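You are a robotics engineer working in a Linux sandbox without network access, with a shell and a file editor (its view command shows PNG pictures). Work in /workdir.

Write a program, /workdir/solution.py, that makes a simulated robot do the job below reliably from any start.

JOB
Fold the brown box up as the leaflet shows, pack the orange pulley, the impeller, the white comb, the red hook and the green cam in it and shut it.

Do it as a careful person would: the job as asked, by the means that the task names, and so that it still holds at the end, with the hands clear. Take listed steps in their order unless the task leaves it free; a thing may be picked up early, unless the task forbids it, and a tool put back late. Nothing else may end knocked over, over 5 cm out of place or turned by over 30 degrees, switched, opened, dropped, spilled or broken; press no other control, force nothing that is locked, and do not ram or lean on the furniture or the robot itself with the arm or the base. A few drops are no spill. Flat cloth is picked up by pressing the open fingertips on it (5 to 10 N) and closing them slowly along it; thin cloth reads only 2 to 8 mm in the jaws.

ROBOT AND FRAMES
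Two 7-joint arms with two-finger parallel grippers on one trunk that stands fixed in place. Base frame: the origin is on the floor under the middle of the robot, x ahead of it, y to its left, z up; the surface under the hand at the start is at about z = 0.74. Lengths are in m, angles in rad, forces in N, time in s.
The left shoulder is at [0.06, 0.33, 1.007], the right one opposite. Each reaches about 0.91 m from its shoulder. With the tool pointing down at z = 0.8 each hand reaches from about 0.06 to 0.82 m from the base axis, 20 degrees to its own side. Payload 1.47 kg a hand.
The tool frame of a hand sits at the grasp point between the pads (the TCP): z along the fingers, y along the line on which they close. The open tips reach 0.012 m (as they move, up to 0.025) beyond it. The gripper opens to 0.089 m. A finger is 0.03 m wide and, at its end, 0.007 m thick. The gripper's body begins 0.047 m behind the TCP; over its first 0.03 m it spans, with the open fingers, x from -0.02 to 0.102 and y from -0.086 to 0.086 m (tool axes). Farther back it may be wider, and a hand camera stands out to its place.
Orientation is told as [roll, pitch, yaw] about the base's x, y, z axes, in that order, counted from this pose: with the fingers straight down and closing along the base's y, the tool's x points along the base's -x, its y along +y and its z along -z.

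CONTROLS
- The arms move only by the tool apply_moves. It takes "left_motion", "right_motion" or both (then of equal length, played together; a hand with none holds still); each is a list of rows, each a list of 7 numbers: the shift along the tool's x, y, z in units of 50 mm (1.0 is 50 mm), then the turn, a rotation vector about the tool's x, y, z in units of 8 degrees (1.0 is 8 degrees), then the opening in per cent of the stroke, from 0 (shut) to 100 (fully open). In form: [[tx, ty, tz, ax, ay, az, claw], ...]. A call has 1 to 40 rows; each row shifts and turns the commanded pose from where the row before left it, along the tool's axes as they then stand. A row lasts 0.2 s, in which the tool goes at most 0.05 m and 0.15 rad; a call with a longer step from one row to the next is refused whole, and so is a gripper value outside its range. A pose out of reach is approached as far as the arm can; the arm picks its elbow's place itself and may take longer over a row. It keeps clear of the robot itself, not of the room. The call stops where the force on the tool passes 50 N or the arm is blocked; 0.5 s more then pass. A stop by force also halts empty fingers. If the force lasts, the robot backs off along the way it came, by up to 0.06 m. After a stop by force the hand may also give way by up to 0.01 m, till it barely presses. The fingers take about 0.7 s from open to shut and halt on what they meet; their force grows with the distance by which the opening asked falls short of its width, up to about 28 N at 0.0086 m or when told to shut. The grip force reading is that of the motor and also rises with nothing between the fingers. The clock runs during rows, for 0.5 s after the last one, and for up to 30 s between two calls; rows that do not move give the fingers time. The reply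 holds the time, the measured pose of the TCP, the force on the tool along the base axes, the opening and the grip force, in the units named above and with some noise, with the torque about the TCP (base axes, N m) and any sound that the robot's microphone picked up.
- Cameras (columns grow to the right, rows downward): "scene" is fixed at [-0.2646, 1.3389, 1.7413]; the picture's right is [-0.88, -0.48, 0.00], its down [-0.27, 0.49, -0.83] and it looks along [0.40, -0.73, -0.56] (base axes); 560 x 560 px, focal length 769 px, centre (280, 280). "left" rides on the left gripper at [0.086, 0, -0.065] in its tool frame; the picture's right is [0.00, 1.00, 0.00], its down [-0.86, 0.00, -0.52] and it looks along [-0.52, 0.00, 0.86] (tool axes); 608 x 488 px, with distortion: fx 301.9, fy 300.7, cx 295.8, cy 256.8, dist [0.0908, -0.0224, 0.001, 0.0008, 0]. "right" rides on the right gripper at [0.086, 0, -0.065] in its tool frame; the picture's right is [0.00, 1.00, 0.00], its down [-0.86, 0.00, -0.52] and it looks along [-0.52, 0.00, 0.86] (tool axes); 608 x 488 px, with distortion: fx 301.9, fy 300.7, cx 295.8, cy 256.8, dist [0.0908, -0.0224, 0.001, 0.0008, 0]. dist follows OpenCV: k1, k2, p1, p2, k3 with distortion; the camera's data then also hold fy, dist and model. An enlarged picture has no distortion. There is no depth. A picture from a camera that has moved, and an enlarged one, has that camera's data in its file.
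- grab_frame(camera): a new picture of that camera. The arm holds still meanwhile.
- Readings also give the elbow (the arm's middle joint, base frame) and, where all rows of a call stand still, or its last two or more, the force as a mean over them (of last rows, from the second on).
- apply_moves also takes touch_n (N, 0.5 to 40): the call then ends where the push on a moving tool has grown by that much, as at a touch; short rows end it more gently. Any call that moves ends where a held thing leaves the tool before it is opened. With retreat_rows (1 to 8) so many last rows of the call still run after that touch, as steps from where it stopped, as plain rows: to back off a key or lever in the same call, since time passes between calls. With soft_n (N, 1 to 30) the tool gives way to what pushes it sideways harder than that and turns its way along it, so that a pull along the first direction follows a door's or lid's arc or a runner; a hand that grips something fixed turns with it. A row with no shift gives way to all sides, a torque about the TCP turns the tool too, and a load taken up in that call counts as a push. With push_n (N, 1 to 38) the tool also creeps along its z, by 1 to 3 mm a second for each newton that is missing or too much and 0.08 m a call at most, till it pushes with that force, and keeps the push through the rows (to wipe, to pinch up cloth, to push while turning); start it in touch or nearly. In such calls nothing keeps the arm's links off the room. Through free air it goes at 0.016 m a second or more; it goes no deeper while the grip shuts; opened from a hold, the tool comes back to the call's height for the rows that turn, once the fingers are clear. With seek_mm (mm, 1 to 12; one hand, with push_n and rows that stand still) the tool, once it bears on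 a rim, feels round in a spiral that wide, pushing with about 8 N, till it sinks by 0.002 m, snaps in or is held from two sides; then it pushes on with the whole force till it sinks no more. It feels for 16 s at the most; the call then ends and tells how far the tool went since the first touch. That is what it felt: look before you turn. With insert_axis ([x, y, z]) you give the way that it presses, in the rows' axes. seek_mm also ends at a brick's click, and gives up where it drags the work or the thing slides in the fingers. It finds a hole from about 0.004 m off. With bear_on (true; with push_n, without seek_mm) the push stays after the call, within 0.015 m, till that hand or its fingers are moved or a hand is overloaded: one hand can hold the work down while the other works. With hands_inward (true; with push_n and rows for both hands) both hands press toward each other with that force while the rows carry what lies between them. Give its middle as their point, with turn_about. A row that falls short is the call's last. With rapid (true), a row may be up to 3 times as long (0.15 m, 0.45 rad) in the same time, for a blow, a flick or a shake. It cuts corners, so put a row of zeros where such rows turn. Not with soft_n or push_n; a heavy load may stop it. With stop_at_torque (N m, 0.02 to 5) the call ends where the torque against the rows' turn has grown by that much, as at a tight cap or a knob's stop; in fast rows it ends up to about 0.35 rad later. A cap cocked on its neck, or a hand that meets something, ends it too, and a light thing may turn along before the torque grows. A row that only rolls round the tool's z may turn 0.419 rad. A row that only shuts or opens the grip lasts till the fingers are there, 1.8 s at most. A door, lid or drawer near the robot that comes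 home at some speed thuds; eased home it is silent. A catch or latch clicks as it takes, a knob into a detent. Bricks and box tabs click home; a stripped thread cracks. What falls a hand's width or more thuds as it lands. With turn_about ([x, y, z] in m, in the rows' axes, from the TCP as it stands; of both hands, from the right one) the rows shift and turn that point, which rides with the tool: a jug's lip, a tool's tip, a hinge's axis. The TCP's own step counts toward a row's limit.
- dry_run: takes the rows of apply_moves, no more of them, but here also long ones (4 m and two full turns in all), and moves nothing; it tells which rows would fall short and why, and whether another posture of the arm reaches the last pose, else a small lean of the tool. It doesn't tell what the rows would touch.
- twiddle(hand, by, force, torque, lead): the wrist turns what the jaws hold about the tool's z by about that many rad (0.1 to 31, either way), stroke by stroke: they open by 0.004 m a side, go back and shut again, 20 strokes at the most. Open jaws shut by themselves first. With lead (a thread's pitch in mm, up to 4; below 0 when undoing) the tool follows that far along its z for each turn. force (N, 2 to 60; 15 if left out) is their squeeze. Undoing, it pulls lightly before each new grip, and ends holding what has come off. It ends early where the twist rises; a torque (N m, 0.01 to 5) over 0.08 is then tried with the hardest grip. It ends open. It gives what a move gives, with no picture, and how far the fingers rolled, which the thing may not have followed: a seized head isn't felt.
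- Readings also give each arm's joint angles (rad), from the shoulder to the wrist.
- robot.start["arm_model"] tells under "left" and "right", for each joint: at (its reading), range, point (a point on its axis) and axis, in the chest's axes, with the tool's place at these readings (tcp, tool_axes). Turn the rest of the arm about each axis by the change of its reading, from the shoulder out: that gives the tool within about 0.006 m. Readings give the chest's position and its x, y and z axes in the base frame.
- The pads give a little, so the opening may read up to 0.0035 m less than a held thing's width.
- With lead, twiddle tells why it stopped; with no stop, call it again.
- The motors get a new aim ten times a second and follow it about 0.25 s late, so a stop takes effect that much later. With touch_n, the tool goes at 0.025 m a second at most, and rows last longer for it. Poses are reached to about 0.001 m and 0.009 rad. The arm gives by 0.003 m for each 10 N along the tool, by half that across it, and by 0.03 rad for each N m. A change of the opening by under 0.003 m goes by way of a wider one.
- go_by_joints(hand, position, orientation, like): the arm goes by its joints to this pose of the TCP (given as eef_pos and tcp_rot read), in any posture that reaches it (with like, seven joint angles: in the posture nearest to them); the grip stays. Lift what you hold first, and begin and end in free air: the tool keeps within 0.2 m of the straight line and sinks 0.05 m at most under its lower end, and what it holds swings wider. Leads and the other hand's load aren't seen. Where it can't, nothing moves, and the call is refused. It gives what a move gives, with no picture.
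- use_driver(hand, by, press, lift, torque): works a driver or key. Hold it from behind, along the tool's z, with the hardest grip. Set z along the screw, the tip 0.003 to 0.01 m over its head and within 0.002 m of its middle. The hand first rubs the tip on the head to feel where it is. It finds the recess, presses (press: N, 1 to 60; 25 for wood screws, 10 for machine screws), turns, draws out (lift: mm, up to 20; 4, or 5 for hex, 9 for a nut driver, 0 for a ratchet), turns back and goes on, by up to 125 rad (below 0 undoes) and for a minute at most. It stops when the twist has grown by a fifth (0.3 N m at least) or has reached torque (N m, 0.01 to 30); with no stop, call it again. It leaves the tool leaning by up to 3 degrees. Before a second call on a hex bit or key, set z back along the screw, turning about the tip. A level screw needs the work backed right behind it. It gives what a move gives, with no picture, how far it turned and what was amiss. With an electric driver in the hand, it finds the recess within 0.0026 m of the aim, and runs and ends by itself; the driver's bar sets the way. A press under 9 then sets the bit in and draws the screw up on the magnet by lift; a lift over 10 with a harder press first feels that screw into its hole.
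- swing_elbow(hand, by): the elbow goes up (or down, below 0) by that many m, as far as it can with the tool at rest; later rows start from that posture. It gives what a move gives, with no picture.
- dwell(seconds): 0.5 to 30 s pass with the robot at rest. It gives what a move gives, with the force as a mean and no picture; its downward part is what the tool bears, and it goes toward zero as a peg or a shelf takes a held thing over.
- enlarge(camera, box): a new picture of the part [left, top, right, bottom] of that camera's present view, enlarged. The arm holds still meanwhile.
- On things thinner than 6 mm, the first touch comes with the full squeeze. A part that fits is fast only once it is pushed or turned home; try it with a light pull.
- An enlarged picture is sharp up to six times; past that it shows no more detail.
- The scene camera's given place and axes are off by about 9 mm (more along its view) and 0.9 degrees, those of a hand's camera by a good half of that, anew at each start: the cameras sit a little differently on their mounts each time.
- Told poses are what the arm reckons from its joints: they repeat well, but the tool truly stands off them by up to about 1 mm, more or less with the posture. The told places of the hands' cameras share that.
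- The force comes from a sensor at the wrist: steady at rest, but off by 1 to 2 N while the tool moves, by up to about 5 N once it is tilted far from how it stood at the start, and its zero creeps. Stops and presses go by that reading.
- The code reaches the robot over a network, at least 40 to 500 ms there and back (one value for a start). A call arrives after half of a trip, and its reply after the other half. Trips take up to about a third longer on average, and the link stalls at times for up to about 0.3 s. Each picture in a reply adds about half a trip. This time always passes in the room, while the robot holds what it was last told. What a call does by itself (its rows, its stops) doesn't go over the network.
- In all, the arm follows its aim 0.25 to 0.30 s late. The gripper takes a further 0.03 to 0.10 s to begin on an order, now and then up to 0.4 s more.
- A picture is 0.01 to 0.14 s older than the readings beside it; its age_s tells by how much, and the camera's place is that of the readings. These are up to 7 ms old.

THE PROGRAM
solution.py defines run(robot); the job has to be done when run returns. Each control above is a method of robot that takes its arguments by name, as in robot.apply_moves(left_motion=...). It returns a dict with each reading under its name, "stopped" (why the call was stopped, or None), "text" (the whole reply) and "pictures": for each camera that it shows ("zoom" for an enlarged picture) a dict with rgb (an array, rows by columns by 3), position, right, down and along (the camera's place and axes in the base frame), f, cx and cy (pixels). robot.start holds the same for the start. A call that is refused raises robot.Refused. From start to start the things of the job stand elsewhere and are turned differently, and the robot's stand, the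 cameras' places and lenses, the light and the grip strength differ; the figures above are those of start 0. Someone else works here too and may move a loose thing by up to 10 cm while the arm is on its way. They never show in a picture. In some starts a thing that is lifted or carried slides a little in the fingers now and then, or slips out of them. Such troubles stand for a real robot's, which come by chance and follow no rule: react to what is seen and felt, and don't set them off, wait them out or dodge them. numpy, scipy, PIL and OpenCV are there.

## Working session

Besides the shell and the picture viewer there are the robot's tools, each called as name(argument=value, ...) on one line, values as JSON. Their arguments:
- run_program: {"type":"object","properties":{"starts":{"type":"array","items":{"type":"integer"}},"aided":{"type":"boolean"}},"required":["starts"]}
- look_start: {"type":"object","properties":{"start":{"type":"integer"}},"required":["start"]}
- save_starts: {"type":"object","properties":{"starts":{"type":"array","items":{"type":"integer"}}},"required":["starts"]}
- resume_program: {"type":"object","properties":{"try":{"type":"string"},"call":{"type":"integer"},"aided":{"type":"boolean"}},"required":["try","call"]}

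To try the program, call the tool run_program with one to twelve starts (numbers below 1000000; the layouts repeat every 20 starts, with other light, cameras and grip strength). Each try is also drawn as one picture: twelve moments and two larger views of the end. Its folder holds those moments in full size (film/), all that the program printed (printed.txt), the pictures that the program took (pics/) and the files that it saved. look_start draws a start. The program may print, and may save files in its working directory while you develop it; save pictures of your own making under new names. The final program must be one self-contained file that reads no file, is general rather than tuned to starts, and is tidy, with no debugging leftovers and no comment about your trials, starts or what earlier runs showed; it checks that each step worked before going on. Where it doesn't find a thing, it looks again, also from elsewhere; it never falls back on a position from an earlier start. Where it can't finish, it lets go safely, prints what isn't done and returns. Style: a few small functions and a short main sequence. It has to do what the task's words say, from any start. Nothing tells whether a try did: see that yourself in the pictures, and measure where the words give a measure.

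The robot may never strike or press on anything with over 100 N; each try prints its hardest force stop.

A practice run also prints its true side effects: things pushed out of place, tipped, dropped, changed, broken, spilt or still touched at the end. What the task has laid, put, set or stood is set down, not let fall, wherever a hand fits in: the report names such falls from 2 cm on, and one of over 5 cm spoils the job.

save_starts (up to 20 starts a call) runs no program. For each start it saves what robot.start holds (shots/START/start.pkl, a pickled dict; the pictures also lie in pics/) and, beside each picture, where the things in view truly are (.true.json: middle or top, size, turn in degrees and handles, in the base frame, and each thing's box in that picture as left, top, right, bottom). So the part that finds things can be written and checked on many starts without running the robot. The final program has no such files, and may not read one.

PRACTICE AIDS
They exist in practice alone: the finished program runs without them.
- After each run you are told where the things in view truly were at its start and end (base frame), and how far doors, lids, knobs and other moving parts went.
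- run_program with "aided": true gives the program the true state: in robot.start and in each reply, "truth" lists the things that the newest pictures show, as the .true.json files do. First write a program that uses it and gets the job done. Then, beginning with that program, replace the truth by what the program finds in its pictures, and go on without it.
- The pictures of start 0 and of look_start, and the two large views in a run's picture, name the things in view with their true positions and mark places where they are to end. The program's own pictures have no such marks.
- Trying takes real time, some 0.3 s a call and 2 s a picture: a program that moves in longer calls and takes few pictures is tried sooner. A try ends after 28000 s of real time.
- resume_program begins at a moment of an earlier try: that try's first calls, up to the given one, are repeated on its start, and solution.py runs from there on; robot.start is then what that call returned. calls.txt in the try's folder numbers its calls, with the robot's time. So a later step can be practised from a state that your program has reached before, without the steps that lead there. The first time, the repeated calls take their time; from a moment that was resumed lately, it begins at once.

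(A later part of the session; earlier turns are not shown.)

run_program(starts=[402,404,406,407,409,410,412,413,414,416,418,420])

```text
start 402: the program ran to its end; ended at 831 s after 353 calls; force stops 0; side effects: none; picture: runs/101_start402/film.png
truly, at the start (base frame, m): brown box middle [0.393, 0.109, 0.741], turned -2.0 degrees; orange pulley middle [0.243, -0.071, 0.748], turned 82.0 degrees; brown box inside top [0.393, 0.111, 0.743], turned -2.0 degrees; impeller middle [0.341, -0.149, 0.748], turned -36.0 degrees; white comb middle [0.573, -0.081, 0.748], turned 126.0 degrees; red hook middle [0.26, -0.201, 0.748], turned 37.0 degrees; green cam middle [0.546, -0.144, 0.748], turned -4.0 degrees; brown box right back ear middle [0.509, 0.214, 0.741], turned to 0.0 degrees (shut 90.0, open 0.0); brown box right side middle [0.506, 0.106, 0.741], turned to -0.0 degrees (shut 90.0, open 0.0); brown box back wall middle [0.396, 0.218, 0.741], turned to -0.0 degrees (shut 90.0, open 0.0); brown box right lid wing middle [0.502, 0.321, 0.741], turned to 0.0 degrees (shut 90.0, open 0.0); brown box lid middle [0.399, 0.321, 0.741], turned to 0.0 degrees (shut 90.0, open 0.0); yellow plug middle [0.434, -0.276, 0.745], turned -90.0 degrees; brown box right front ear middle [0.503, -0.001, 0.741], turned to -0.0 degrees (shut 90.0, open 0.0); box leaflet middle [0.751, 0.136, 0.873], turned -84.0 degrees; brown box front wall middle [0.39, 0.001, 0.741], turned to -0.0 degrees (shut 90.0, open 0.0)
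truly, at the end (base frame, m): brown box back wall middle [0.375, 0.137, 0.768], turned to 88.5 degrees (shut 90.0, open 0.0); brown box wall top middle [0.375, -0.024, 0.795], turned to 82.1 degrees (shut 90.0, open 0.0); brown box lid middle [0.375, 0.061, 0.791], turned to 94.0 degrees (shut 90.0, open 0.0); brown box front wall middle [0.375, -0.027, 0.768], turned to 89.5 degrees (shut 90.0, open 0.0); brown box inner wall middle [0.375, -0.02, 0.769], turned to 97.0 degrees (shut 90.0, open 0.0); brown box left lid wing middle [0.295, 0.059, 0.771], turned to 94.8 degrees (shut 90.0, open 0.0); brown box right lid wing middle [0.455, 0.058, 0.771], turned to 95.2 degrees (shut 90.0, open 0.0); yellow plug middle [0.434, -0.276, 0.745], turned -90.0 degrees; brown box left side middle [0.288, 0.055, 0.768], turned to 89.6 degrees (shut 90.0, open 0.0); brown box right side middle [0.462, 0.055, 0.768], turned to 89.6 degrees (shut 90.0, open 0.0); yellow lead middle [0.324, -0.3, 0.743]; yellow plug middle [0.434, -0.324, 0.745], turned -90.0 degrees; red lead middle [0.325, -0.415, 0.743]; box leaflet middle [0.751, 0.136, 0.873], turned -84.0 degrees
truly, parts that move: brown box right back ear turns from 90 (shut) to 0 (open) degrees: 0 at the start, -25.7 to 154.8 on the way, 89.5 at the end; brown box right side turns from 90 (shut) to 0 (open) degrees: -0 at the start, -0 to 145.7 on the way, 89.6 at the end; brown box back wall turns from 90 (shut) to 0 (open) degrees: -0 at the start, -1 to 90.9 on the way, 88.5 at the end; brown box right lid wing turns from 90 (shut) to 0 (open) degrees: 0 at the start, 0 to 163.9 on the way, 95.2 at the end; brown box lid turns from 90 (shut) to 0 (open) degrees: 0 at the start, -0.2 to 94 on the way, 94 at the end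; brown box right front ear turns from 90 (shut) to 0 (open) degrees: -0 at the start, -25.8 to 151.5 on the way, 89.6 at the end; brown box front wall turns from 90 (shut) to 0 (open) degrees: -0 at the start, -0 to 91.3 on the way, 89.5 at the end; brown box inner wall turns from 90 (shut) to 0 (open) degrees: -0 at the start, -0 to 107.8 on the way, 97 at the end
The box is folded, packed and shut.

start 404: the program ran to its end; ended at 1006 s after 417 calls; force stops 0; side effects: none; picture: runs/101_start404/film.png
truly, at the start (base frame, m): brown box middle [0.388, 0.153, 0.741], turned -24.0 degrees; orange pulley middle [0.287, -0.236, 0.748], turned 78.0 degrees; brown box inside top [0.389, 0.155, 0.743], turned -24.0 degrees; impeller middle [0.541, -0.004, 0.748], turned -26.0 degrees; white comb middle [0.275, -0.16, 0.748], turned -78.0 degrees; red hook middle [0.582, 0.122, 0.748], turned 131.0 degrees; green cam middle [0.356, -0.126, 0.748], turned 105.0 degrees; yellow plug middle [0.434, -0.276, 0.745], turned -90.0 degrees; yellow plug middle [0.434, -0.324, 0.745], turned -90.0 degrees; brown box back wall middle [0.432, 0.252, 0.741], turned to -0.0 degrees (shut 90.0, open 0.0); yellow lead middle [0.324, -0.3, 0.743]; brown box right back ear middle [0.535, 0.206, 0.741], turned to 0.0 degrees (shut 90.0, open 0.0); brown box left back ear middle [0.328, 0.297, 0.741], turned to 0.0 degrees (shut 90.0, open 0.0); brown box right side middle [0.491, 0.107, 0.741], turned to -0.0 degrees (shut 90.0, open 0.0); brown box left side middle [0.285, 0.199, 0.741], turned to -0.0 degrees (shut 90.0, open 0.0); brown box lid middle [0.474, 0.346, 0.741], turned to 0.0 degrees (shut 90.0, open 0.0)
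truly, at the end (base frame, m): brown box back wall middle [0.38, 0.137, 0.768], turned to 89.0 degrees (shut 90.0, open 0.0); brown box wall top middle [0.378, -0.023, 0.795], turned to 82.3 degrees (shut 90.0, open 0.0); brown box lid middle [0.379, 0.061, 0.791], turned to 93.5 degrees (shut 90.0, open 0.0); brown box front wall middle [0.378, -0.026, 0.768], turned to 89.5 degrees (shut 90.0, open 0.0); brown box inner wall middle [0.378, -0.019, 0.769], turned to 96.9 degrees (shut 90.0, open 0.0); brown box left lid wing middle [0.299, 0.059, 0.771], turned to 94.6 degrees (shut 90.0, open 0.0); brown box right lid wing middle [0.459, 0.058, 0.771], turned to 94.9 degrees (shut 90.0, open 0.0); yellow plug middle [0.434, -0.276, 0.745], turned -90.0 degrees; brown box left side middle [0.292, 0.056, 0.768], turned to 89.6 degrees (shut 90.0, open 0.0); brown box right side middle [0.466, 0.055, 0.768], turned to 89.6 degrees (shut 90.0, open 0.0); yellow lead middle [0.324, -0.3, 0.743]; yellow plug middle [0.434, -0.324, 0.745], turned -90.0 degrees; red plug middle [0.434, -0.391, 0.745], turned -90.0 degrees; red lead middle [0.325, -0.415, 0.743]; red plug middle [0.434, -0.439, 0.745], turned -90.0 degrees; box leaflet middle [0.745, 0.069, 0.873], turned -88.0 degrees
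truly, parts that move: brown box back wall turns from 90 (shut) to 0 (open) degrees: -0 at the start, -0.8 to 90.7 on the way, 89 at the end; brown box right back ear turns from 90 (shut) to 0 (open) degrees: 0 at the start, -22.4 to 154.2 on the way, 89.5 at the end; brown box left back ear turns from 90 (shut) to 0 (open) degrees: 0 at the start, -25.9 to 154.7 on the way, 89.5 at the end; brown box right side turns from 90 (shut) to 0 (open) degrees: -0 at the start, -0 to 144.5 on the way, 89.6 at the end; brown box left side turns from 90 (shut) to 0 (open) degrees: -0 at the start, -0 to 145.7 on the way, 89.6 at the end; brown box lid turns from 90 (shut) to 0 (open) degrees: 0 at the start, -0.3 to 93.5 on the way, 93.5 at the end; brown box front wall turns from 90 (shut) to 0 (open) degrees: -0 at the start, -0 to 91 on the way, 89.5 at the end; brown box right lid wing turns from 90 (shut) to 0 (open) degrees: 0 at the start, -0.1 to 163.2 on the way, 94.9 at the end
Snag: a move was cut short
The box is folded, packed and shut.

start 406: the program ran to its end; ended at 963 s after 357 calls; force stops 0; side effects: none; picture: runs/101_start406/film.png
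truly, at the start (base frame, m): brown box middle [0.407, 0.04, 0.741], turned -26.0 degrees; orange pulley middle [0.479, -0.297, 0.748], turned 14.0 degrees; brown box inside top [0.407, 0.042, 0.743], turned -26.0 degrees; impeller middle [0.311, -0.192, 0.748], turned -62.0 degrees; white comb middle [0.61, -0.05, 0.748], turned 143.0 degrees; red hook middle [0.624, -0.285, 0.748], turned 103.0 degrees; green cam middle [0.591, -0.126, 0.748], turned 2.0 degrees; yellow plug middle [0.484, -0.376, 0.745], turned -90.0 degrees; yellow lead middle [0.374, -0.4, 0.743]; yellow plug middle [0.484, -0.424, 0.745], turned -90.0 degrees; brown box right front ear middle [0.461, -0.106, 0.741], turned to -0.0 degrees (shut 90.0, open 0.0); brown box inner wall middle [0.333, -0.111, 0.741], turned to -0.0 degrees (shut 90.0, open 0.0); brown box front wall middle [0.359, -0.057, 0.741], turned to -0.0 degrees (shut 90.0, open 0.0); brown box left side middle [0.305, 0.089, 0.741], turned to -0.0 degrees (shut 90.0, open 0.0); brown box wall top middle [0.346, -0.084, 0.741], turned to -0.0 degrees (shut 90.0, open 0.0); brown box back wall middle [0.454, 0.137, 0.741], turned to -0.0 degrees (shut 90.0, open 0.0)
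truly, at the end (base frame, m): brown box back wall middle [0.408, 0.136, 0.768], turned to 88.9 degrees (shut 90.0, open 0.0); brown box wall top middle [0.409, -0.025, 0.795], turned to 82.2 degrees (shut 90.0, open 0.0); brown box lid middle [0.408, 0.06, 0.791], turned to 93.6 degrees (shut 90.0, open 0.0); brown box front wall middle [0.409, -0.028, 0.768], turned to 89.5 degrees (shut 90.0, open 0.0); brown box inner wall middle [0.409, -0.021, 0.769], turned to 97.0 degrees (shut 90.0, open 0.0); brown box left lid wing middle [0.328, 0.057, 0.771], turned to 95.2 degrees (shut 90.0, open 0.0); brown box right lid wing middle [0.488, 0.057, 0.771], turned to 95.4 degrees (shut 90.0, open 0.0); brown box left side middle [0.322, 0.053, 0.768], turned to 89.6 degrees (shut 90.0, open 0.0); brown box right side middle [0.495, 0.054, 0.768], turned to 89.6 degrees (shut 90.0, open 0.0); yellow plug middle [0.484, -0.376, 0.745], turned -90.0 degrees; yellow lead middle [0.374, -0.4, 0.743]; yellow plug middle [0.484, -0.424, 0.745], turned -90.0 degrees; box leaflet middle [0.781, -0.029, 0.873], turned -90.0 degrees; red lead middle [0.375, -0.515, 0.743]
truly, parts that move: brown box right front ear turns from 90 (shut) to 0 (open) degrees: -0 at the start, -21.6 to 152.3 on the way, 89.6 at the end; brown box inner wall turns from 90 (shut) to 0 (open) degrees: -0 at the start, -0 to 109.9 on the way, 97 at the end; brown box front wall turns from 90 (shut) to 0 (open) degrees: -0 at the start, -0 to 91 on the way, 89.5 at the end; brown box left side turns from 90 (shut) to 0 (open) degrees: -0 at the start, -0 to 145.3 on the way, 89.6 at the end; brown box wall top turns from 90 (shut) to 0 (open) degrees: -0 at the start, -0.4 to 97.7 on the way, 82.2 at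 the end; brown box back wall turns from 90 (shut) to 0 (open) degrees: -0 at the start, -1.2 to 90.6 on the way, 88.9 at the end; brown box right side turns from 90 (shut) to 0 (open) degrees: -0 at the start, -0 to 144.2 on the way, 89.6 at the end; brown box left front ear turns from 90 (shut) to 0 (open) degrees: -0 at the start, -24.8 to 154.3 on the way, 89.6 at the end
The box is folded, packed and shut.

start 407: the program ran to its end; ended at 1021 s after 404 calls; force stops 0; side effects: none; picture: runs/101_start407/film.png
truly, at the start (base frame, m): brown box middle [0.488, 0.058, 0.741], turned -26.0 degrees; orange pulley middle [0.452, -0.194, 0.748], turned -76.0 degrees; brown box inside top [0.489, 0.059, 0.743], turned -26.0 degrees; impeller middle [0.594, -0.224, 0.748], turned -89.0 degrees; white comb middle [0.693, -0.187, 0.748], turned 117.0 degrees; red hook middle [0.614, -0.134, 0.748], turned 87.0 degrees; green cam middle [0.673, -0.047, 0.748], turned 143.0 degrees; brown box left back ear middle [0.434, 0.204, 0.741], turned to 0.0 degrees (shut 90.0, open 0.0); brown box left side middle [0.387, 0.108, 0.741], turned to -0.0 degrees (shut 90.0, open 0.0); brown box back wall middle [0.536, 0.155, 0.741], turned to -0.0 degrees (shut 90.0, open 0.0); brown box left lid wing middle [0.491, 0.296, 0.741], turned to 0.0 degrees (shut 90.0, open 0.0); brown box left front ear middle [0.339, 0.011, 0.741], turned to -0.0 degrees (shut 90.0, open 0.0); brown box lid middle [0.581, 0.247, 0.741], turned to 0.0 degrees (shut 90.0, open 0.0); yellow lead middle [0.424, -0.35, 0.743]; brown box inner wall middle [0.414, -0.093, 0.741], turned to -0.0 degrees (shut 90.0, open 0.0); brown box front wall middle [0.441, -0.039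, 0.741], turned to -0.0 degrees (shut 90.0, open 0.0)
truly, at the end (base frame, m): brown box middle [0.454, 0.058, 0.741], turned 1.0 degrees; brown box back wall middle [0.453, 0.139, 0.768], turned to 89.7 degrees (shut 90.0, open 0.0); brown box wall top middle [0.456, -0.021, 0.795], turned to 82.4 degrees (shut 90.0, open 0.0); brown box lid middle [0.454, 0.063, 0.791], turned to 92.8 degrees (shut 90.0, open 0.0); brown box front wall middle [0.456, -0.024, 0.768], turned to 89.5 degrees (shut 90.0, open 0.0); brown box inner wall middle [0.456, -0.017, 0.769], turned to 96.8 degrees (shut 90.0, open 0.0); brown box right lid wing middle [0.534, 0.062, 0.771], turned to 95.9 degrees (shut 90.0, open 0.0); brown box left lid wing middle [0.375, 0.059, 0.771], turned to 96.3 degrees (shut 90.0, open 0.0); brown box right side middle [0.541, 0.059, 0.768], turned to 89.5 degrees (shut 90.0, open 0.0); brown box left side middle [0.368, 0.056, 0.768], turned to 89.5 degrees (shut 90.0, open 0.0); yellow plug middle [0.534, -0.326, 0.745], turned -90.0 degrees; yellow lead middle [0.424, -0.35, 0.743]; yellow plug middle [0.534, -0.374, 0.745], turned -90.0 degrees; red plug middle [0.534, -0.441, 0.745], turned -90.0 degrees; red lead middle [0.425, -0.465, 0.743]; box leaflet middle [0.852, 0.081, 0.873], turned -87.0 degrees
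truly, parts that move: brown box left back ear turns from 90 (shut) to 0 (open) degrees: 0 at the start, -27.9 to 154.6 on the way, 89.6 at the end; brown box left side turns from 90 (shut) to 0 (open) degrees: -0 at the start, -0 to 146.4 on the way, 89.5 at the end; brown box back wall turns from 90 (shut) to 0 (open) degrees: -0 at the start, -1.3 to 90.9 on the way, 89.7 at the end; brown box left lid wing turns from 90 (shut) to 0 (open) degrees: 0 at the start, 0 to 165.6 on the way, 96.3 at the end; brown box left front ear turns from 90 (shut) to 0 (open) degrees: -0 at the start, -27.9 to 153.2 on the way, 89.6 at the end; brown box lid turns from 90 (shut) to 0 (open) degrees: 0 at the start, -0.2 to 92.8 on the way, 92.8 at the end; brown box inner wall turns from 90 (shut) to 0 (open) degrees: -0 at the start, -0 to 107.6 on the way, 96.8 at the end; brown box front wall turns from 90 (shut) to 0 (open) degrees: -0 at the start, -0 to 90.9 on the way, 89.5 at the end
Snag: the orange pulley isn't gripped
Snag: a move was cut short
The box is folded, packed and shut.

start 409: the program ran to its end; ended at 929 s after 372 calls; force stops 1, the hardest at 50 N; side effects: none; picture: runs/101_start409/film.png
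truly, at the start (base frame, m): brown box middle [0.364, 0.045, 0.741], turned -5.0 degrees; orange pulley middle [0.537, -0.132, 0.748], turned 78.0 degrees; brown box inside top [0.364, 0.047, 0.743], turned -5.0 degrees; impeller middle [0.509, -0.207, 0.748], turned 32.0 degrees; white comb middle [0.393, -0.231, 0.748], turned -35.0 degrees; red hook middle [0.565, -0.004, 0.748], turned -126.0 degrees; green cam middle [0.554, 0.135, 0.748], turned -127.0 degrees; yellow plug middle [0.484, -0.276, 0.745], turned -90.0 degrees; yellow lead middle [0.374, -0.3, 0.743]; yellow plug middle [0.484, -0.324, 0.745], turned -90.0 degrees; brown box inner wall middle [0.349, -0.122, 0.741], turned to -0.0 degrees (shut 90.0, open 0.0); red plug middle [0.484, -0.391, 0.745], turned -90.0 degrees; brown box wall top middle [0.352, -0.092, 0.741], turned to -0.0 degrees (shut 90.0, open 0.0); brown box right front ear middle [0.467, -0.072, 0.741], turned to -0.0 degrees (shut 90.0, open 0.0); brown box back wall middle [0.374, 0.153, 0.741], turned to -0.0 degrees (shut 90.0, open 0.0); brown box right back ear middle [0.486, 0.142, 0.741], turned to 0.0 degrees (shut 90.0, open 0.0)
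truly, at the end (base frame, m): brown box back wall middle [0.405, 0.136, 0.768], turned to 88.5 degrees (shut 90.0, open 0.0); brown box wall top middle [0.407, -0.025, 0.795], turned to 82.2 degrees (shut 90.0, open 0.0); brown box lid middle [0.406, 0.06, 0.792], turned to 93.6 degrees (shut 90.0, open 0.0); brown box front wall middle [0.407, -0.028, 0.768], turned to 89.5 degrees (shut 90.0, open 0.0); brown box inner wall middle [0.407, -0.021, 0.769], turned to 96.9 degrees (shut 90.0, open 0.0); brown box lid flap middle [0.407, -0.017, 0.767], turned to 86.3 degrees (shut 90.0, open 0.0); brown box right lid wing middle [0.486, 0.058, 0.771], turned to 95.9 degrees (shut 90.0, open 0.0); brown box left lid wing middle [0.326, 0.056, 0.771], turned to 95.5 degrees (shut 90.0, open 0.0); brown box right side middle [0.492, 0.054, 0.768], turned to 89.6 degrees (shut 90.0, open 0.0); brown box left side middle [0.319, 0.053, 0.768], turned to 89.6 degrees (shut 90.0, open 0.0); yellow plug middle [0.484, -0.276, 0.745], turned -90.0 degrees; yellow lead middle [0.374, -0.3, 0.743]; yellow plug middle [0.484, -0.324, 0.745], turned -90.0 degrees; red plug middle [0.484, -0.391, 0.745], turned -90.0 degrees; red lead middle [0.375, -0.415, 0.743]; red plug middle [0.484, -0.439, 0.745], turned -90.0 degrees
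truly, parts that move: brown box inner wall turns from 90 (shut) to 0 (open) degrees: -0 at the start, -0 to 109.1 on the way, 96.9 at the end; brown box wall top turns from 90 (shut) to 0 (open) degrees: -0 at the start, -0.4 to 98.2 on the way, 82.2 at the end; brown box right front ear turns from 90 (shut) to 0 (open) degrees: -0 at the start, -23.7 to 152.8 on the way, 89.6 at the end; brown box back wall turns from 90 (shut) to 0 (open) degrees: -0 at the start, -0.8 to 91 on the way, 88.5 at the end; brown box right back ear turns from 90 (shut) to 0 (open) degrees: 0 at the start, -23.7 to 153.8 on the way, 89.5 at the end; brown box lid turns from 90 (shut) to 0 (open) degrees: 0 at the start, -0.3 to 93.6 on the way, 93.6 at the end; brown box right lid wing turns from 90 (shut) to 0 (open) degrees: 0 at the start, 0 to 164.8 on the way, 95.9 at the end; brown box front wall turns from 90 (shut) to 0 (open) degrees: -0 at the start, -0 to 91.6 on the way, 89.5 at the end
Snag: a move was cut short
The box is folded, packed and shut.

start 410: the program ran to its end; ended at 822 s after 354 calls; force stops 0; side effects: none; picture: runs/101_start410/film.png
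truly, at the start (base frame, m): brown box middle [0.4, 0.18, 0.741], turned 1.0 degrees; orange pulley middle [0.331, -0.085, 0.748], turned 23.0 degrees; brown box inside top [0.4, 0.182, 0.743], turned 1.0 degrees; impeller middle [0.444, -0.093, 0.748], turned 101.0 degrees; white comb middle [0.584, 0.038, 0.748], turned -97.0 degrees; red hook middle [0.455, -0.177, 0.748], turned 105.0 degrees; green cam middle [0.368, -0.194, 0.748], turned -44.0 degrees; yellow plug middle [0.434, -0.276, 0.745], turned -90.0 degrees; yellow plug middle [0.434, -0.324, 0.745], turned -90.0 degrees; yellow lead middle [0.324, -0.3, 0.743]; brown box front wall middle [0.403, 0.072, 0.741], turned to -0.0 degrees (shut 90.0, open 0.0); red plug middle [0.434, -0.391, 0.745], turned -90.0 degrees; brown box wall top middle [0.403, 0.042, 0.741], turned to -0.0 degrees (shut 90.0, open 0.0); brown box left front ear middle [0.29, 0.07, 0.741], turned to -0.0 degrees (shut 90.0, open 0.0); brown box left side middle [0.287, 0.177, 0.741], turned to -0.0 degrees (shut 90.0, open 0.0); brown box inner wall middle [0.404, 0.012, 0.741], turned to -0.0 degrees (shut 90.0, open 0.0)
truly, at the end (base frame, m): brown box back wall middle [0.377, 0.141, 0.768], turned to 88.4 degrees (shut 90.0, open 0.0); brown box wall top middle [0.376, -0.02, 0.795], turned to 82.9 degrees (shut 90.0, open 0.0); brown box lid middle [0.377, 0.066, 0.791], turned to 94.1 degrees (shut 90.0, open 0.0); brown box front wall middle [0.376, -0.023, 0.768], turned to 89.5 degrees (shut 90.0, open 0.0); brown box inner wall middle [0.376, -0.016, 0.769], turned to 96.3 degrees (shut 90.0, open 0.0); brown box left lid wing middle [0.297, 0.064, 0.771], turned to 95.4 degrees (shut 90.0, open 0.0); brown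 box right lid wing middle [0.457, 0.063, 0.771], turned to 94.8 degrees (shut 90.0, open 0.0); brown box left side middle [0.29, 0.06, 0.768], turned to 89.6 degrees (shut 90.0, open 0.0); brown box right side middle [0.464, 0.058, 0.768], turned to 89.6 degrees (shut 90.0, open 0.0); yellow plug middle [0.434, -0.276, 0.745], turned -90.0 degrees; yellow lead middle [0.324, -0.3, 0.743]; yellow plug middle [0.434, -0.324, 0.745], turned -90.0 degrees; red plug middle [0.434, -0.391, 0.745], turned -90.0 degrees; red lead middle [0.325, -0.415, 0.743]; red plug middle [0.434, -0.439, 0.745], turned -90.0 degrees; box leaflet middle [0.751, 0.185, 0.873], turned -86.0 degrees
truly, parts that move: brown box front wall turns from 90 (shut) to 0 (open) degrees: -0 at the start, -0 to 91.1 on the way, 89.5 at the end; brown box wall top turns from 90 (shut) to 0 (open) degrees: -0 at the start, -0.2 to 98.4 on the way, 82.9 at the end; brown box left front ear turns from 90 (shut) to 0 (open) degrees: -0 at the start, -27.6 to 151.8 on the way, 89.6 at the end; brown box left side turns from 90 (shut) to 0 (open) degrees: -0 at the start, -0 to 146.2 on the way, 89.6 at the end; brown box inner wall turns from 90 (shut) to 0 (open) degrees: -0 at the start, -0 to 108.6 on the way, 96.3 at the end; brown box right front ear turns from 90 (shut) to 0 (open) degrees: -0 at the start, -24.2 to 153.2 on the way, 89.6 at the end; brown box back wall turns from 90 (shut) to 0 (open) degrees: -0 at the start, -0.6 to 91 on the way, 88.4 at the end; brown box right side turns from 90 (shut) to 0 (open) degrees: -0 at the start, -0 to 145.1 on the way, 89.6 at the end
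The box is folded, packed and shut.

start 412: the program ran to its end; ended at 855 s after 355 calls; force stops 0; side effects: none; picture: runs/101_start412/film.png
truly, at the start (base frame, m): brown box middle [0.484, 0.125, 0.741], turned 2.0 degrees; orange pulley middle [0.388, -0.263, 0.748], turned 120.0 degrees; brown box inside top [0.484, 0.127, 0.743], turned 2.0 degrees; impeller middle [0.33, -0.125, 0.748], turned 39.0 degrees; white comb middle [0.549, -0.136, 0.748], turned 57.0 degrees; red hook middle [0.466, -0.276, 0.748], turned -6.0 degrees; green cam middle [0.625, -0.098, 0.748], turned -133.0 degrees; brown box left side middle [0.371, 0.121, 0.741], turned to -0.0 degrees (shut 90.0, open 0.0); brown box front wall middle [0.488, 0.017, 0.741], turned to -0.0 degrees (shut 90.0, open 0.0); brown box left front ear middle [0.375, 0.014, 0.741], turned to -0.0 degrees (shut 90.0, open 0.0); brown box wall top middle [0.489, -0.013, 0.741], turned to -0.0 degrees (shut 90.0, open 0.0); brown box back wall middle [0.481, 0.233, 0.741], turned to -0.0 degrees (shut 90.0, open 0.0); brown box left back ear middle [0.368, 0.229, 0.741], turned to 0.0 degrees (shut 90.0, open 0.0); brown box right side middle [0.597, 0.129, 0.741], turned to -0.0 degrees (shut 90.0, open 0.0); brown box inner wall middle [0.49, -0.042, 0.741], turned to -0.0 degrees (shut 90.0, open 0.0); brown box right front ear middle [0.601, 0.021, 0.741], turned to -0.0 degrees (shut 90.0, open 0.0)
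truly, at the end (base frame, m): brown box back wall middle [0.407, 0.14, 0.768], turned to 89.5 degrees (shut 90.0, open 0.0); brown box wall top middle [0.406, -0.02, 0.795], turned to 82.5 degrees (shut 90.0, open 0.0); brown box lid middle [0.406, 0.064, 0.791], turned to 93.0 degrees (shut 90.0, open 0.0); brown box front wall middle [0.406, -0.023, 0.768], turned to 89.5 degrees (shut 90.0, open 0.0); brown box inner wall middle [0.406, -0.016, 0.769], turned to 96.6 degrees (shut 90.0, open 0.0); brown box left lid wing middle [0.326, 0.062, 0.771], turned to 94.7 degrees (shut 90.0, open 0.0); brown box right lid wing middle [0.486, 0.061, 0.771], turned to 95.2 degrees (shut 90.0, open 0.0); brown box left side middle [0.32, 0.059, 0.768], turned to 89.5 degrees (shut 90.0, open 0.0); brown box right side middle [0.493, 0.058, 0.768], turned to 89.5 degrees (shut 90.0, open 0.0); yellow plug middle [0.484, -0.326, 0.745], turned -90.0 degrees; yellow lead middle [0.374, -0.35, 0.743]; yellow plug middle [0.484, -0.374, 0.745], turned -90.0 degrees; red plug middle [0.484, -0.441, 0.745], turned -90.0 degrees; red lead middle [0.375, -0.465, 0.743]; box leaflet middle [0.773, 0.114, 0.873], turned -92.0 degrees; red plug middle [0.484, -0.489, 0.745], turned -90.0 degrees
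truly, parts that move: brown box left side turns from 90 (shut) to 0 (open) degrees: -0 at the start, -0 to 145 on the way, 89.5 at the end; brown box front wall turns from 90 (shut) to 0 (open) degrees: -0 at the start, -0 to 91.4 on the way, 89.5 at the end; brown box left front ear turns from 90 (shut) to 0 (open) degrees: -0 at the start, -24 to 153.2 on the way, 89.6 at the end; brown box wall top turns from 90 (shut) to 0 (open) degrees: -0 at the start, -0.2 to 97.4 on the way, 82.5 at the end; brown box back wall turns from 90 (shut) to 0 (open) degrees: -0 at the start, -0.9 to 91.1 on the way, 89.5 at the end; brown box left back ear turns from 90 (shut) to 0 (open) degrees: 0 at the start, -24 to 154.7 on the way, 89.6 at the end; brown box right side turns from 90 (shut) to 0 (open) degrees: -0 at the start, -0 to 144.8 on the way, 89.5 at the end; brown box inner wall turns from 90 (shut) to 0 (open) degrees: -0 at the start, -0 to 107.9 on the way, 96.6 at the end
The box is folded, packed and shut.

start 413: the program ran to its end; ended at 858 s after 370 calls; force stops 0; side effects: none; picture: runs/101_start413/film.png
truly, at the start (base frame, m): brown box middle [0.464, 0.165, 0.741], turned 27.0 degrees; orange pulley middle [0.598, -0.103, 0.748], turned 83.0 degrees; brown box inside top [0.463, 0.167, 0.743], turned 27.0 degrees; impeller middle [0.382, -0.068, 0.748], turned 102.0 degrees; white comb middle [0.715, 0.048, 0.748], turned 169.0 degrees; red hook middle [0.512, -0.07, 0.748], turned -165.0 degrees; green cam middle [0.431, -0.175, 0.748], turned 177.0 degrees; yellow plug middle [0.534, -0.276, 0.745], turned -90.0 degrees; yellow lead middle [0.424, -0.3, 0.743]; yellow plug middle [0.534, -0.324, 0.745],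 turned -90.0 degrees; red plug middle [0.534, -0.391, 0.745], turned -90.0 degrees; red lead middle [0.425, -0.415, 0.743]; red plug middle [0.534, -0.439, 0.745], turned -90.0 degrees; brown box left side middle [0.363, 0.113, 0.741], turned to -0.0 degrees (shut 90.0, open 0.0); brown box back wall middle [0.414, 0.261, 0.741], turned to -0.0 degrees (shut 90.0, open 0.0); brown box front wall middle [0.513, 0.069, 0.741], turned to -0.0 degrees (shut 90.0, open 0.0)
truly, at the end (base frame, m): brown box back wall middle [0.457, 0.141, 0.768], turned to 90.0 degrees (shut 90.0, open 0.0); brown box wall top middle [0.459, -0.019, 0.795], turned to 82.2 degrees (shut 90.0, open 0.0); brown box lid middle [0.458, 0.065, 0.791], turned to 92.5 degrees (shut 90.0, open 0.0); brown box front wall middle [0.46, -0.022, 0.768], turned to 89.5 degrees (shut 90.0, open 0.0); brown box inner wall middle [0.459, -0.015, 0.769], turned to 97.0 degrees (shut 90.0, open 0.0); brown box left lid wing middle [0.379, 0.061, 0.771], turned to 96.2 degrees (shut 90.0, open 0.0); brown box right lid wing middle [0.538, 0.063, 0.771], turned to 95.6 degrees (shut 90.0, open 0.0); brown box left side middle [0.372, 0.058, 0.768], turned to 89.5 degrees (shut 90.0, open 0.0); brown box right side middle [0.545, 0.061, 0.768], turned to 89.5 degrees (shut 90.0, open 0.0); yellow plug middle [0.534, -0.276, 0.745], turned -90.0 degrees; yellow lead middle [0.424, -0.3, 0.743]; yellow plug middle [0.534, -0.324, 0.745], turned -90.0 degrees; red plug middle [0.534, -0.391, 0.745], turned -90.0 degrees; red lead middle [0.425, -0.415, 0.743]; red plug middle [0.534, -0.439, 0.745], turned -90.0 degrees
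truly, parts that move: brown box left side turns from 90 (shut) to 0 (open) degrees: -0 at the start, -0 to 146.8 on the way, 89.5 at the end; brown box back wall turns from 90 (shut) to 0 (open) degrees: -0 at the start, -1.1 to 90.9 on the way, 90 at the end; brown box front wall turns from 90 (shut) to 0 (open) degrees: -0 at the start, -0 to 91.2 on the way, 89.5 at the end; brown box left back ear turns from 90 (shut) to 0 (open) degrees: 0 at the start, -27.9 to 155.1 on the way, 89.6 at the end; brown box left front ear turns from 90 (shut) to 0 (open) degrees: -0 at the start, -27.9 to 152.7 on the way, 89.6 at the end; brown box right side turns from 90 (shut) to 0 (open) degrees: -0 at the start, -0 to 145 on the way, 89.5 at the end; brown box wall top turns from 90 (shut) to 0 (open) degrees: -0 at the start, -0.5 to 98.4 on the way, 82.2 at the end; brown box right back ear turns from 90 (shut) to 0 (open) degrees: 0 at the start, -23.8 to 151.6 on the way, 89.6 at the end
The box is folded, packed and shut.

start 414: the program ran to its end; ended at 844 s after 354 calls; force stops 0; side effects: none; picture: runs/101_start414/film.png
truly, at the start (base frame, m): brown box middle [0.465, 0.085, 0.741], turned 6.0 degrees; orange pulley middle [0.319, -0.097, 0.748], turned 173.0 degrees; brown box inside top [0.465, 0.086, 0.743], turned 6.0 degrees; impeller middle [0.568, -0.18, 0.748], turned 129.0 degrees; white comb middle [0.605, -0.264, 0.748], turned -151.0 degrees; red hook middle [0.413, -0.224, 0.748], turned -65.0 degrees; green cam middle [0.587, -0.072, 0.748], turned -125.0 degrees; brown box left side middle [0.353, 0.074, 0.741], turned to -0.0 degrees (shut 90.0, open 0.0); yellow plug middle [0.434, -0.326, 0.745], turned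 -90.0 degrees; brown box left front ear middle [0.363, -0.033, 0.741], turned to -0.0 degrees (shut 90.0, open 0.0); yellow lead middle [0.324, -0.35, 0.743]; yellow plug middle [0.434, -0.374, 0.745], turned -90.0 degrees; brown box front wall middle [0.476, -0.023, 0.741], turned to -0.0 degrees (shut 90.0, open 0.0); brown box left back ear middle [0.342, 0.181, 0.741], turned to 0.0 degrees (shut 90.0, open 0.0); brown box back wall middle [0.455, 0.192, 0.741], turned to -0.0 degrees (shut 90.0, open 0.0); brown box wall top middle [0.479, -0.053, 0.741], turned to -0.0 degrees (shut 90.0, open 0.0)
truly, at the end (base frame, m): brown box back wall middle [0.377, 0.138, 0.768], turned to 88.8 degrees (shut 90.0, open 0.0); brown box wall top middle [0.377, -0.023, 0.795], turned to 82.9 degrees (shut 90.0, open 0.0); brown box lid middle [0.377, 0.062, 0.791], turned to 93.7 degrees (shut 90.0, open 0.0); brown box front wall middle [0.377, -0.026, 0.768], turned to 89.5 degrees (shut 90.0, open 0.0); brown box inner wall middle [0.377, -0.019, 0.769], turned to 96.3 degrees (shut 90.0, open 0.0); brown box left lid wing middle [0.297, 0.059, 0.771], turned to 94.7 degrees (shut 90.0, open 0.0); brown box right lid wing middle [0.457, 0.059, 0.771], turned to 94.9 degrees (shut 90.0, open 0.0); brown box left side middle [0.291, 0.055, 0.768], turned to 89.6 degrees (shut 90.0, open 0.0); brown box right side middle [0.464, 0.056, 0.768], turned to 89.6 degrees (shut 90.0, open 0.0); yellow plug middle [0.434, -0.326, 0.745], turned -90.0 degrees; yellow lead middle [0.324, -0.35, 0.743]; yellow plug middle [0.434, -0.374, 0.745], turned -90.0 degrees; red plug middle [0.434, -0.441, 0.745], turned -90.0 degrees; red lead middle [0.325, -0.465, 0.743]; red plug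 middle [0.434, -0.489, 0.745], turned -90.0 degrees; box leaflet middle [0.754, 0.059, 0.873], turned -86.0 degrees
truly, parts that move: brown box left side turns from 90 (shut) to 0 (open) degrees: -0 at the start, -0 to 145.8 on the way, 89.6 at the end; brown box left front ear turns from 90 (shut) to 0 (open) degrees: -0 at the start, -26.1 to 154.7 on the way, 89.6 at the end; brown box front wall turns from 90 (shut) to 0 (open) degrees: -0 at the start, -0 to 91.4 on the way, 89.5 at the end; brown box left back ear turns from 90 (shut) to 0 (open) degrees: 0 at the start, -26.1 to 156.3 on the way, 89.5 at the end; brown box back wall turns from 90 (shut) to 0 (open) degrees: -0 at the start, -1 to 90.9 on the way, 88.8 at the end; brown box wall top turns from 90 (shut) to 0 (open) degrees: -0 at the start, -0.3 to 98.4 on the way, 82.9 at the end; brown box inner wall turns from 90 (shut) to 0 (open) degrees: -0 at the start, -0 to 99.6 on the way, 96.3 at the end; brown box lid turns from 90 (shut) to 0 (open) degrees: 0 at the start, -0.3 to 93.7 on the way, 93.7 at the end
Snag: a move was cut short
The box is folded, packed and shut.

start 416: the program ran to its end; ended at 1065 s after 442 calls; force stops 0; side effects: none; picture: runs/101_start416/film.png
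truly, at the start (base frame, m): brown box middle [0.469, 0.123, 0.741], turned 17.0 degrees; orange pulley middle [0.507, -0.147, 0.748], turned -121.0 degrees; brown box inside top [0.468, 0.124, 0.743], turned 17.0 degrees; impeller middle [0.589, -0.108, 0.748], turned -148.0 degrees; white comb middle [0.763, -0.142, 0.748], turned -146.0 degrees; red hook middle [0.693, -0.047, 0.748], turned 158.0 degrees; green cam middle [0.727, 0.042, 0.748], turned 86.0 degrees; yellow lead middle [0.474, -0.25, 0.743]; brown box back wall middle [0.437, 0.226, 0.741], turned to -0.0 degrees (shut 90.0, open 0.0); brown box inner wall middle [0.519, -0.037, 0.741], turned to -0.0 degrees (shut 90.0, open 0.0); brown box left front ear middle [0.393, -0.013, 0.741], turned to -0.0 degrees (shut 90.0, open 0.0); yellow plug middle [0.584, -0.226, 0.745], turned -90.0 degrees; brown box right back ear middle [0.545, 0.259, 0.741], turned to 0.0 degrees (shut 90.0, open 0.0); brown box wall top middle [0.51, -0.009, 0.741], turned to -0.0 degrees (shut 90.0, open 0.0); brown box left back ear middle [0.329, 0.192, 0.741], turned to 0.0 degrees (shut 90.0, open 0.0); brown box lid middle [0.406, 0.324, 0.741], turned to -0.0 degrees (shut 90.0, open 0.0)
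truly, at the end (base frame, m): brown box back wall middle [0.5, 0.137, 0.768], turned to 89.0 degrees (shut 90.0, open 0.0); brown box wall top middle [0.5, -0.024, 0.795], turned to 82.7 degrees (shut 90.0, open 0.0); brown box lid middle [0.5, 0.061, 0.791], turned to 93.4 degrees (shut 90.0, open 0.0); brown box front wall middle [0.5, -0.027, 0.768], turned to 89.5 degrees (shut 90.0, open 0.0); brown box inner wall middle [0.5, -0.02, 0.769], turned to 96.5 degrees (shut 90.0, open 0.0); yellow lead middle [0.474, -0.25, 0.743]; yellow plug middle [0.584, -0.226, 0.745], turned -90.0 degrees; brown box left lid wing middle [0.419, 0.058, 0.771], turned to 92.6 degrees (shut 90.0, open 0.0); brown box right lid wing middle [0.58, 0.058, 0.771], turned to 95.5 degrees (shut 90.0, open 0.0); brown box left side middle [0.413, 0.054, 0.768], turned to 89.6 degrees (shut 90.0, open 0.0); brown box right side middle [0.587, 0.055, 0.768], turned to 89.6 degrees (shut 90.0, open 0.0); yellow plug middle [0.584, -0.274, 0.745], turned -90.0 degrees; red plug middle [0.584, -0.341, 0.745], turned -90.0 degrees; red lead middle [0.475, -0.365, 0.743]; red plug middle [0.584, -0.389, 0.745], turned -90.0 degrees; box leaflet middle [0.878, 0.262, 0.873], turned -87.0 degrees
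truly, parts that move: brown box back wall turns from 90 (shut) to 0 (open) degrees: -0 at the start, -1.2 to 90.6 on the way, 89 at the end; brown box inner wall turns from 90 (shut) to 0 (open) degrees: -0 at the start, -0 to 107.3 on the way, 96.5 at the end; brown box left front ear turns from 90 (shut) to 0 (open) degrees: -0 at the start, -21.7 to 151.2 on the way, 89.6 at the end; brown box right back ear turns from 90 (shut) to 0 (open) degrees: 0 at the start, -27.6 to 154 on the way, 89.6 at the end; brown box wall top turns from 90 (shut) to 0 (open) degrees: -0 at the start, -0.3 to 98.4 on the way, 82.7 at the end; brown box left back ear turns from 90 (shut) to 0 (open) degrees: 0 at the start, -21.6 to 152.1 on the way, 89.6 at the end; brown box lid turns from 90 (shut) to 0 (open) degrees: -0 at the start, -0.3 to 93.4 on the way, 93.4 at the end; brown box right side turns from 90 (shut) to 0 (open) degrees: -0 at the start, -0 to 146.3 on the way, 89.6 at the end
The box is folded, packed and shut.

start 418: the program ran to its end; ended at 984 s after 398 calls; force stops 0; side effects: none; picture: runs/101_start418/film.png
truly, at the start (base frame, m): brown box middle [0.367, 0.132, 0.741], turned -18.0 degrees; orange pulley middle [0.418, -0.17, 0.748], turned 100.0 degrees; brown box inside top [0.368, 0.134, 0.743], turned -18.0 degrees; impeller middle [0.3, -0.114, 0.748], turned -61.0 degrees; white comb middle [0.602, -0.133, 0.748], turned -134.0 degrees; red hook middle [0.482, -0.127, 0.748], turned -86.0 degrees; green cam middle [0.616, 0.118, 0.748], turned 5.0 degrees; yellow plug middle [0.484, -0.226, 0.745], turned -90.0 degrees; brown box right side middle [0.475, 0.098, 0.741], turned to -0.0 degrees (shut 90.0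, open 0.0); yellow lead middle [0.374, -0.25, 0.743]; brown box right back ear middle [0.507, 0.201, 0.741], turned to 0.0 degrees (shut 90.0, open 0.0); yellow plug middle [0.484, -0.274, 0.745], turned -90.0 degrees; brown box back wall middle [0.4, 0.236, 0.741], turned to -0.0 degrees (shut 90.0, open 0.0); brown box right front ear middle [0.442, -0.004, 0.741], turned to -0.0 degrees (shut 90.0, open 0.0); brown box front wall middle [0.334, 0.029, 0.741], turned to -0.0 degrees (shut 90.0, open 0.0); red plug middle [0.484, -0.341, 0.745], turned -90.0 degrees
truly, at the end (base frame, m): brown box back wall middle [0.407, 0.167, 0.768], turned to 88.6 degrees (shut 90.0, open 0.0); brown box wall top middle [0.407, 0.006, 0.795], turned to 83.0 degrees (shut 90.0, open 0.0); brown box lid middle [0.407, 0.091, 0.791], turned to 93.9 degrees (shut 90.0, open 0.0); brown box front wall middle [0.407, 0.003, 0.768], turned to 89.5 degrees (shut 90.0, open 0.0); brown box inner wall middle [0.407, 0.01, 0.769], turned to 96.2 degrees (shut 90.0, open 0.0); yellow plug middle [0.484, -0.226, 0.745], turned -90.0 degrees; brown box left lid wing middle [0.327, 0.088, 0.771], turned to 96.1 degrees (shut 90.0, open 0.0); brown box right lid wing middle [0.487, 0.088, 0.771], turned to 95.0 degrees (shut 90.0, open 0.0); yellow lead middle [0.374, -0.25, 0.743]; brown box left side middle [0.321, 0.085, 0.768], turned to 89.6 degrees (shut 90.0, open 0.0); brown box right side middle [0.494, 0.084, 0.768], turned to 89.6 degrees (shut 90.0, open 0.0); yellow plug middle [0.484, -0.274, 0.745], turned -90.0 degrees; red plug middle [0.484, -0.341, 0.745], turned -90.0 degrees; red lead middle [0.375, -0.365, 0.743]; red plug middle [0.484, -0.389, 0.745], turned -90.0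 degrees; box leaflet middle [0.789, 0.202, 0.873], turned -82.0 degrees
truly, parts that move: brown box right side turns from 90 (shut) to 0 (open) degrees: -0 at the start, -0 to 144.7 on the way, 89.6 at the end; brown box right back ear turns from 90 (shut) to 0 (open) degrees: 0 at the start, -22.9 to 153.3 on the way, 89.5 at the end; brown box back wall turns from 90 (shut) to 0 (open) degrees: -0 at the start, -1.2 to 91.1 on the way, 88.6 at the end; brown box right front ear turns from 90 (shut) to 0 (open) degrees: -0 at the start, -23 to 152.6 on the way, 89.6 at the end; brown box front wall turns from 90 (shut) to 0 (open) degrees: -0 at the start, -0 to 90.9 on the way, 89.5 at the end; brown box inner wall turns from 90 (shut) to 0 (open) degrees: -0 at the start, -0 to 108.1 on the way, 96.2 at the end; brown box left back ear turns from 90 (shut) to 0 (open) degrees: 0 at the start, -27.1 to 155.8 on the way, 89.5 at the end; brown box lid turns from 90 (shut) to 0 (open) degrees: 0 at the start, -0.3 to 93.9 on the way, 93.9 at the end
Snag: the orange pulley isn't gripped
The box is folded, packed and shut.

start 420: the program ran to its end; ended at 1061 s after 401 calls; force stops 1, the hardest at 50 N; side effects: none; picture: runs/101_start420/film.png
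truly, at the start (base frame, m): brown box middle [0.451, 0.135, 0.741], turned 33.0 degrees; orange pulley middle [0.684, -0.104, 0.748], turned -110.0 degrees; brown box inside top [0.45, 0.136, 0.743], turned 33.0 degrees; impeller middle [0.348, -0.099, 0.748], turned -176.0 degrees; white comb middle [0.577, -0.171, 0.748], turned 38.0 degrees; red hook middle [0.481, -0.138, 0.748], turned -45.0 degrees; green cam middle [0.654, -0.028, 0.748], turned -107.0 degrees; yellow plug middle [0.534, -0.276, 0.745], turned -90.0 degrees; yellow plug middle [0.534, -0.324, 0.745], turned -90.0 degrees; red plug middle [0.534, -0.391, 0.745], turned -90.0 degrees; brown box back wall middle [0.391, 0.225, 0.741], turned to -0.0 degrees (shut 90.0, open 0.0); brown box left side middle [0.356, 0.073, 0.741], turned to -0.0 degrees (shut 90.0, open 0.0); brown box right side middle [0.545, 0.197, 0.741], turned to -0.0 degrees (shut 90.0, open 0.0); brown box front wall middle [0.51, 0.045, 0.741], turned to -0.0 degrees (shut 90.0, open 0.0); yellow lead middle [0.424, -0.3, 0.743]; red plug middle [0.534, -0.439, 0.745], turned -90.0 degrees
truly, at the end (base frame, m): brown box back wall middle [0.458, 0.142, 0.768], turned to 88.5 degrees (shut 90.0, open 0.0); brown box wall top middle [0.458, -0.019, 0.795], turned to 82.8 degrees (shut 90.0, open 0.0); brown box lid middle [0.458, 0.066, 0.791], turned to 93.9 degrees (shut 90.0, open 0.0); brown box front wall middle [0.458, -0.022, 0.768], turned to 89.5 degrees (shut 90.0, open 0.0); brown box inner wall middle [0.458, -0.015, 0.769], turned to 96.4 degrees (shut 90.0, open 0.0); brown box left lid wing middle [0.378, 0.064, 0.771], turned to 96.2 degrees (shut 90.0, open 0.0); brown box right lid wing middle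 [0.538, 0.063, 0.771], turned to 96.4 degrees (shut 90.0, open 0.0); brown box left side middle [0.371, 0.06, 0.768], turned to 89.6 degrees (shut 90.0, open 0.0); brown box right side middle [0.545, 0.06, 0.768], turned to 89.6 degrees (shut 90.0, open 0.0); yellow plug middle [0.534, -0.276, 0.745], turned -90.0 degrees; yellow lead middle [0.424, -0.3, 0.743]; yellow plug middle [0.534, -0.324, 0.745], turned -90.0 degrees; red plug middle [0.534, -0.391, 0.745], turned -90.0 degrees; red lead middle [0.425, -0.415, 0.743]; red plug middle [0.534, -0.439, 0.745], turned -90.0 degrees; box leaflet middle [0.855, 0.128, 0.873], turned -88.0 degrees
truly, parts that move: brown box back wall turns from 90 (shut) to 0 (open) degrees: -0 at the start, -1 to 90.9 on the way, 88.5 at the end; brown box left side turns from 90 (shut) to 0 (open) degrees: -0 at the start, -0 to 145.6 on the way, 89.6 at the end; brown box right side turns from 90 (shut) to 0 (open) degrees: -0 at the start, -0 to 143.8 on the way, 89.6 at the end; brown box front wall turns from 90 (shut) to 0 (open) degrees: -0 at the start, -0 to 91.6 on the way, 89.5 at the end; brown box left back ear turns from 90 (shut) to 0 (open) degrees: 0 at the start, -25.7 to 152.6 on the way, 89.5 at the end; brown box right back ear turns from 90 (shut) to 0 (open) degrees: 0 at the start, -20.7 to 152.8 on the way, 89.5 at the end; brown box wall top turns from 90 (shut) to 0 (open) degrees: -0 at the start, -0.5 to 98.2 on the way, 82.8 at the end; brown box left front ear turns from 90 (shut) to 0 (open) degrees: -0 at the start, -25.7 to 154.9 on the way, 89.6 at the end
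Snag: a move was cut short
Snag: a move was cut short
The box is folded, packed and shut.
```

```bash
cd /workdir && cmp solution.py old/final_101.py && echo same; wc -l solution.py; ls runs | tail -20; ls runs/101_start409; ls runs/101_start409/pics | tail -12
```

```text
same
1002 solution.py
093_start313
094_start313
095_start313
096_start313
097_start313
098_start313
099_start213
100_start320
101_start402
101_start404
101_start406
101_start407
101_start409
101_start410
101_start412
101_start413
101_start414
101_start416
101_start418
101_start420
calls.txt
film
film.png
pics
printed.txt
solution.py
362_left.json
362_left.png
377_left.json
377_left.png
384_right.json
384_right.png
399_left.json
399_left.png
404_left.json
404_left.png
424_left.json
424_left.png
```

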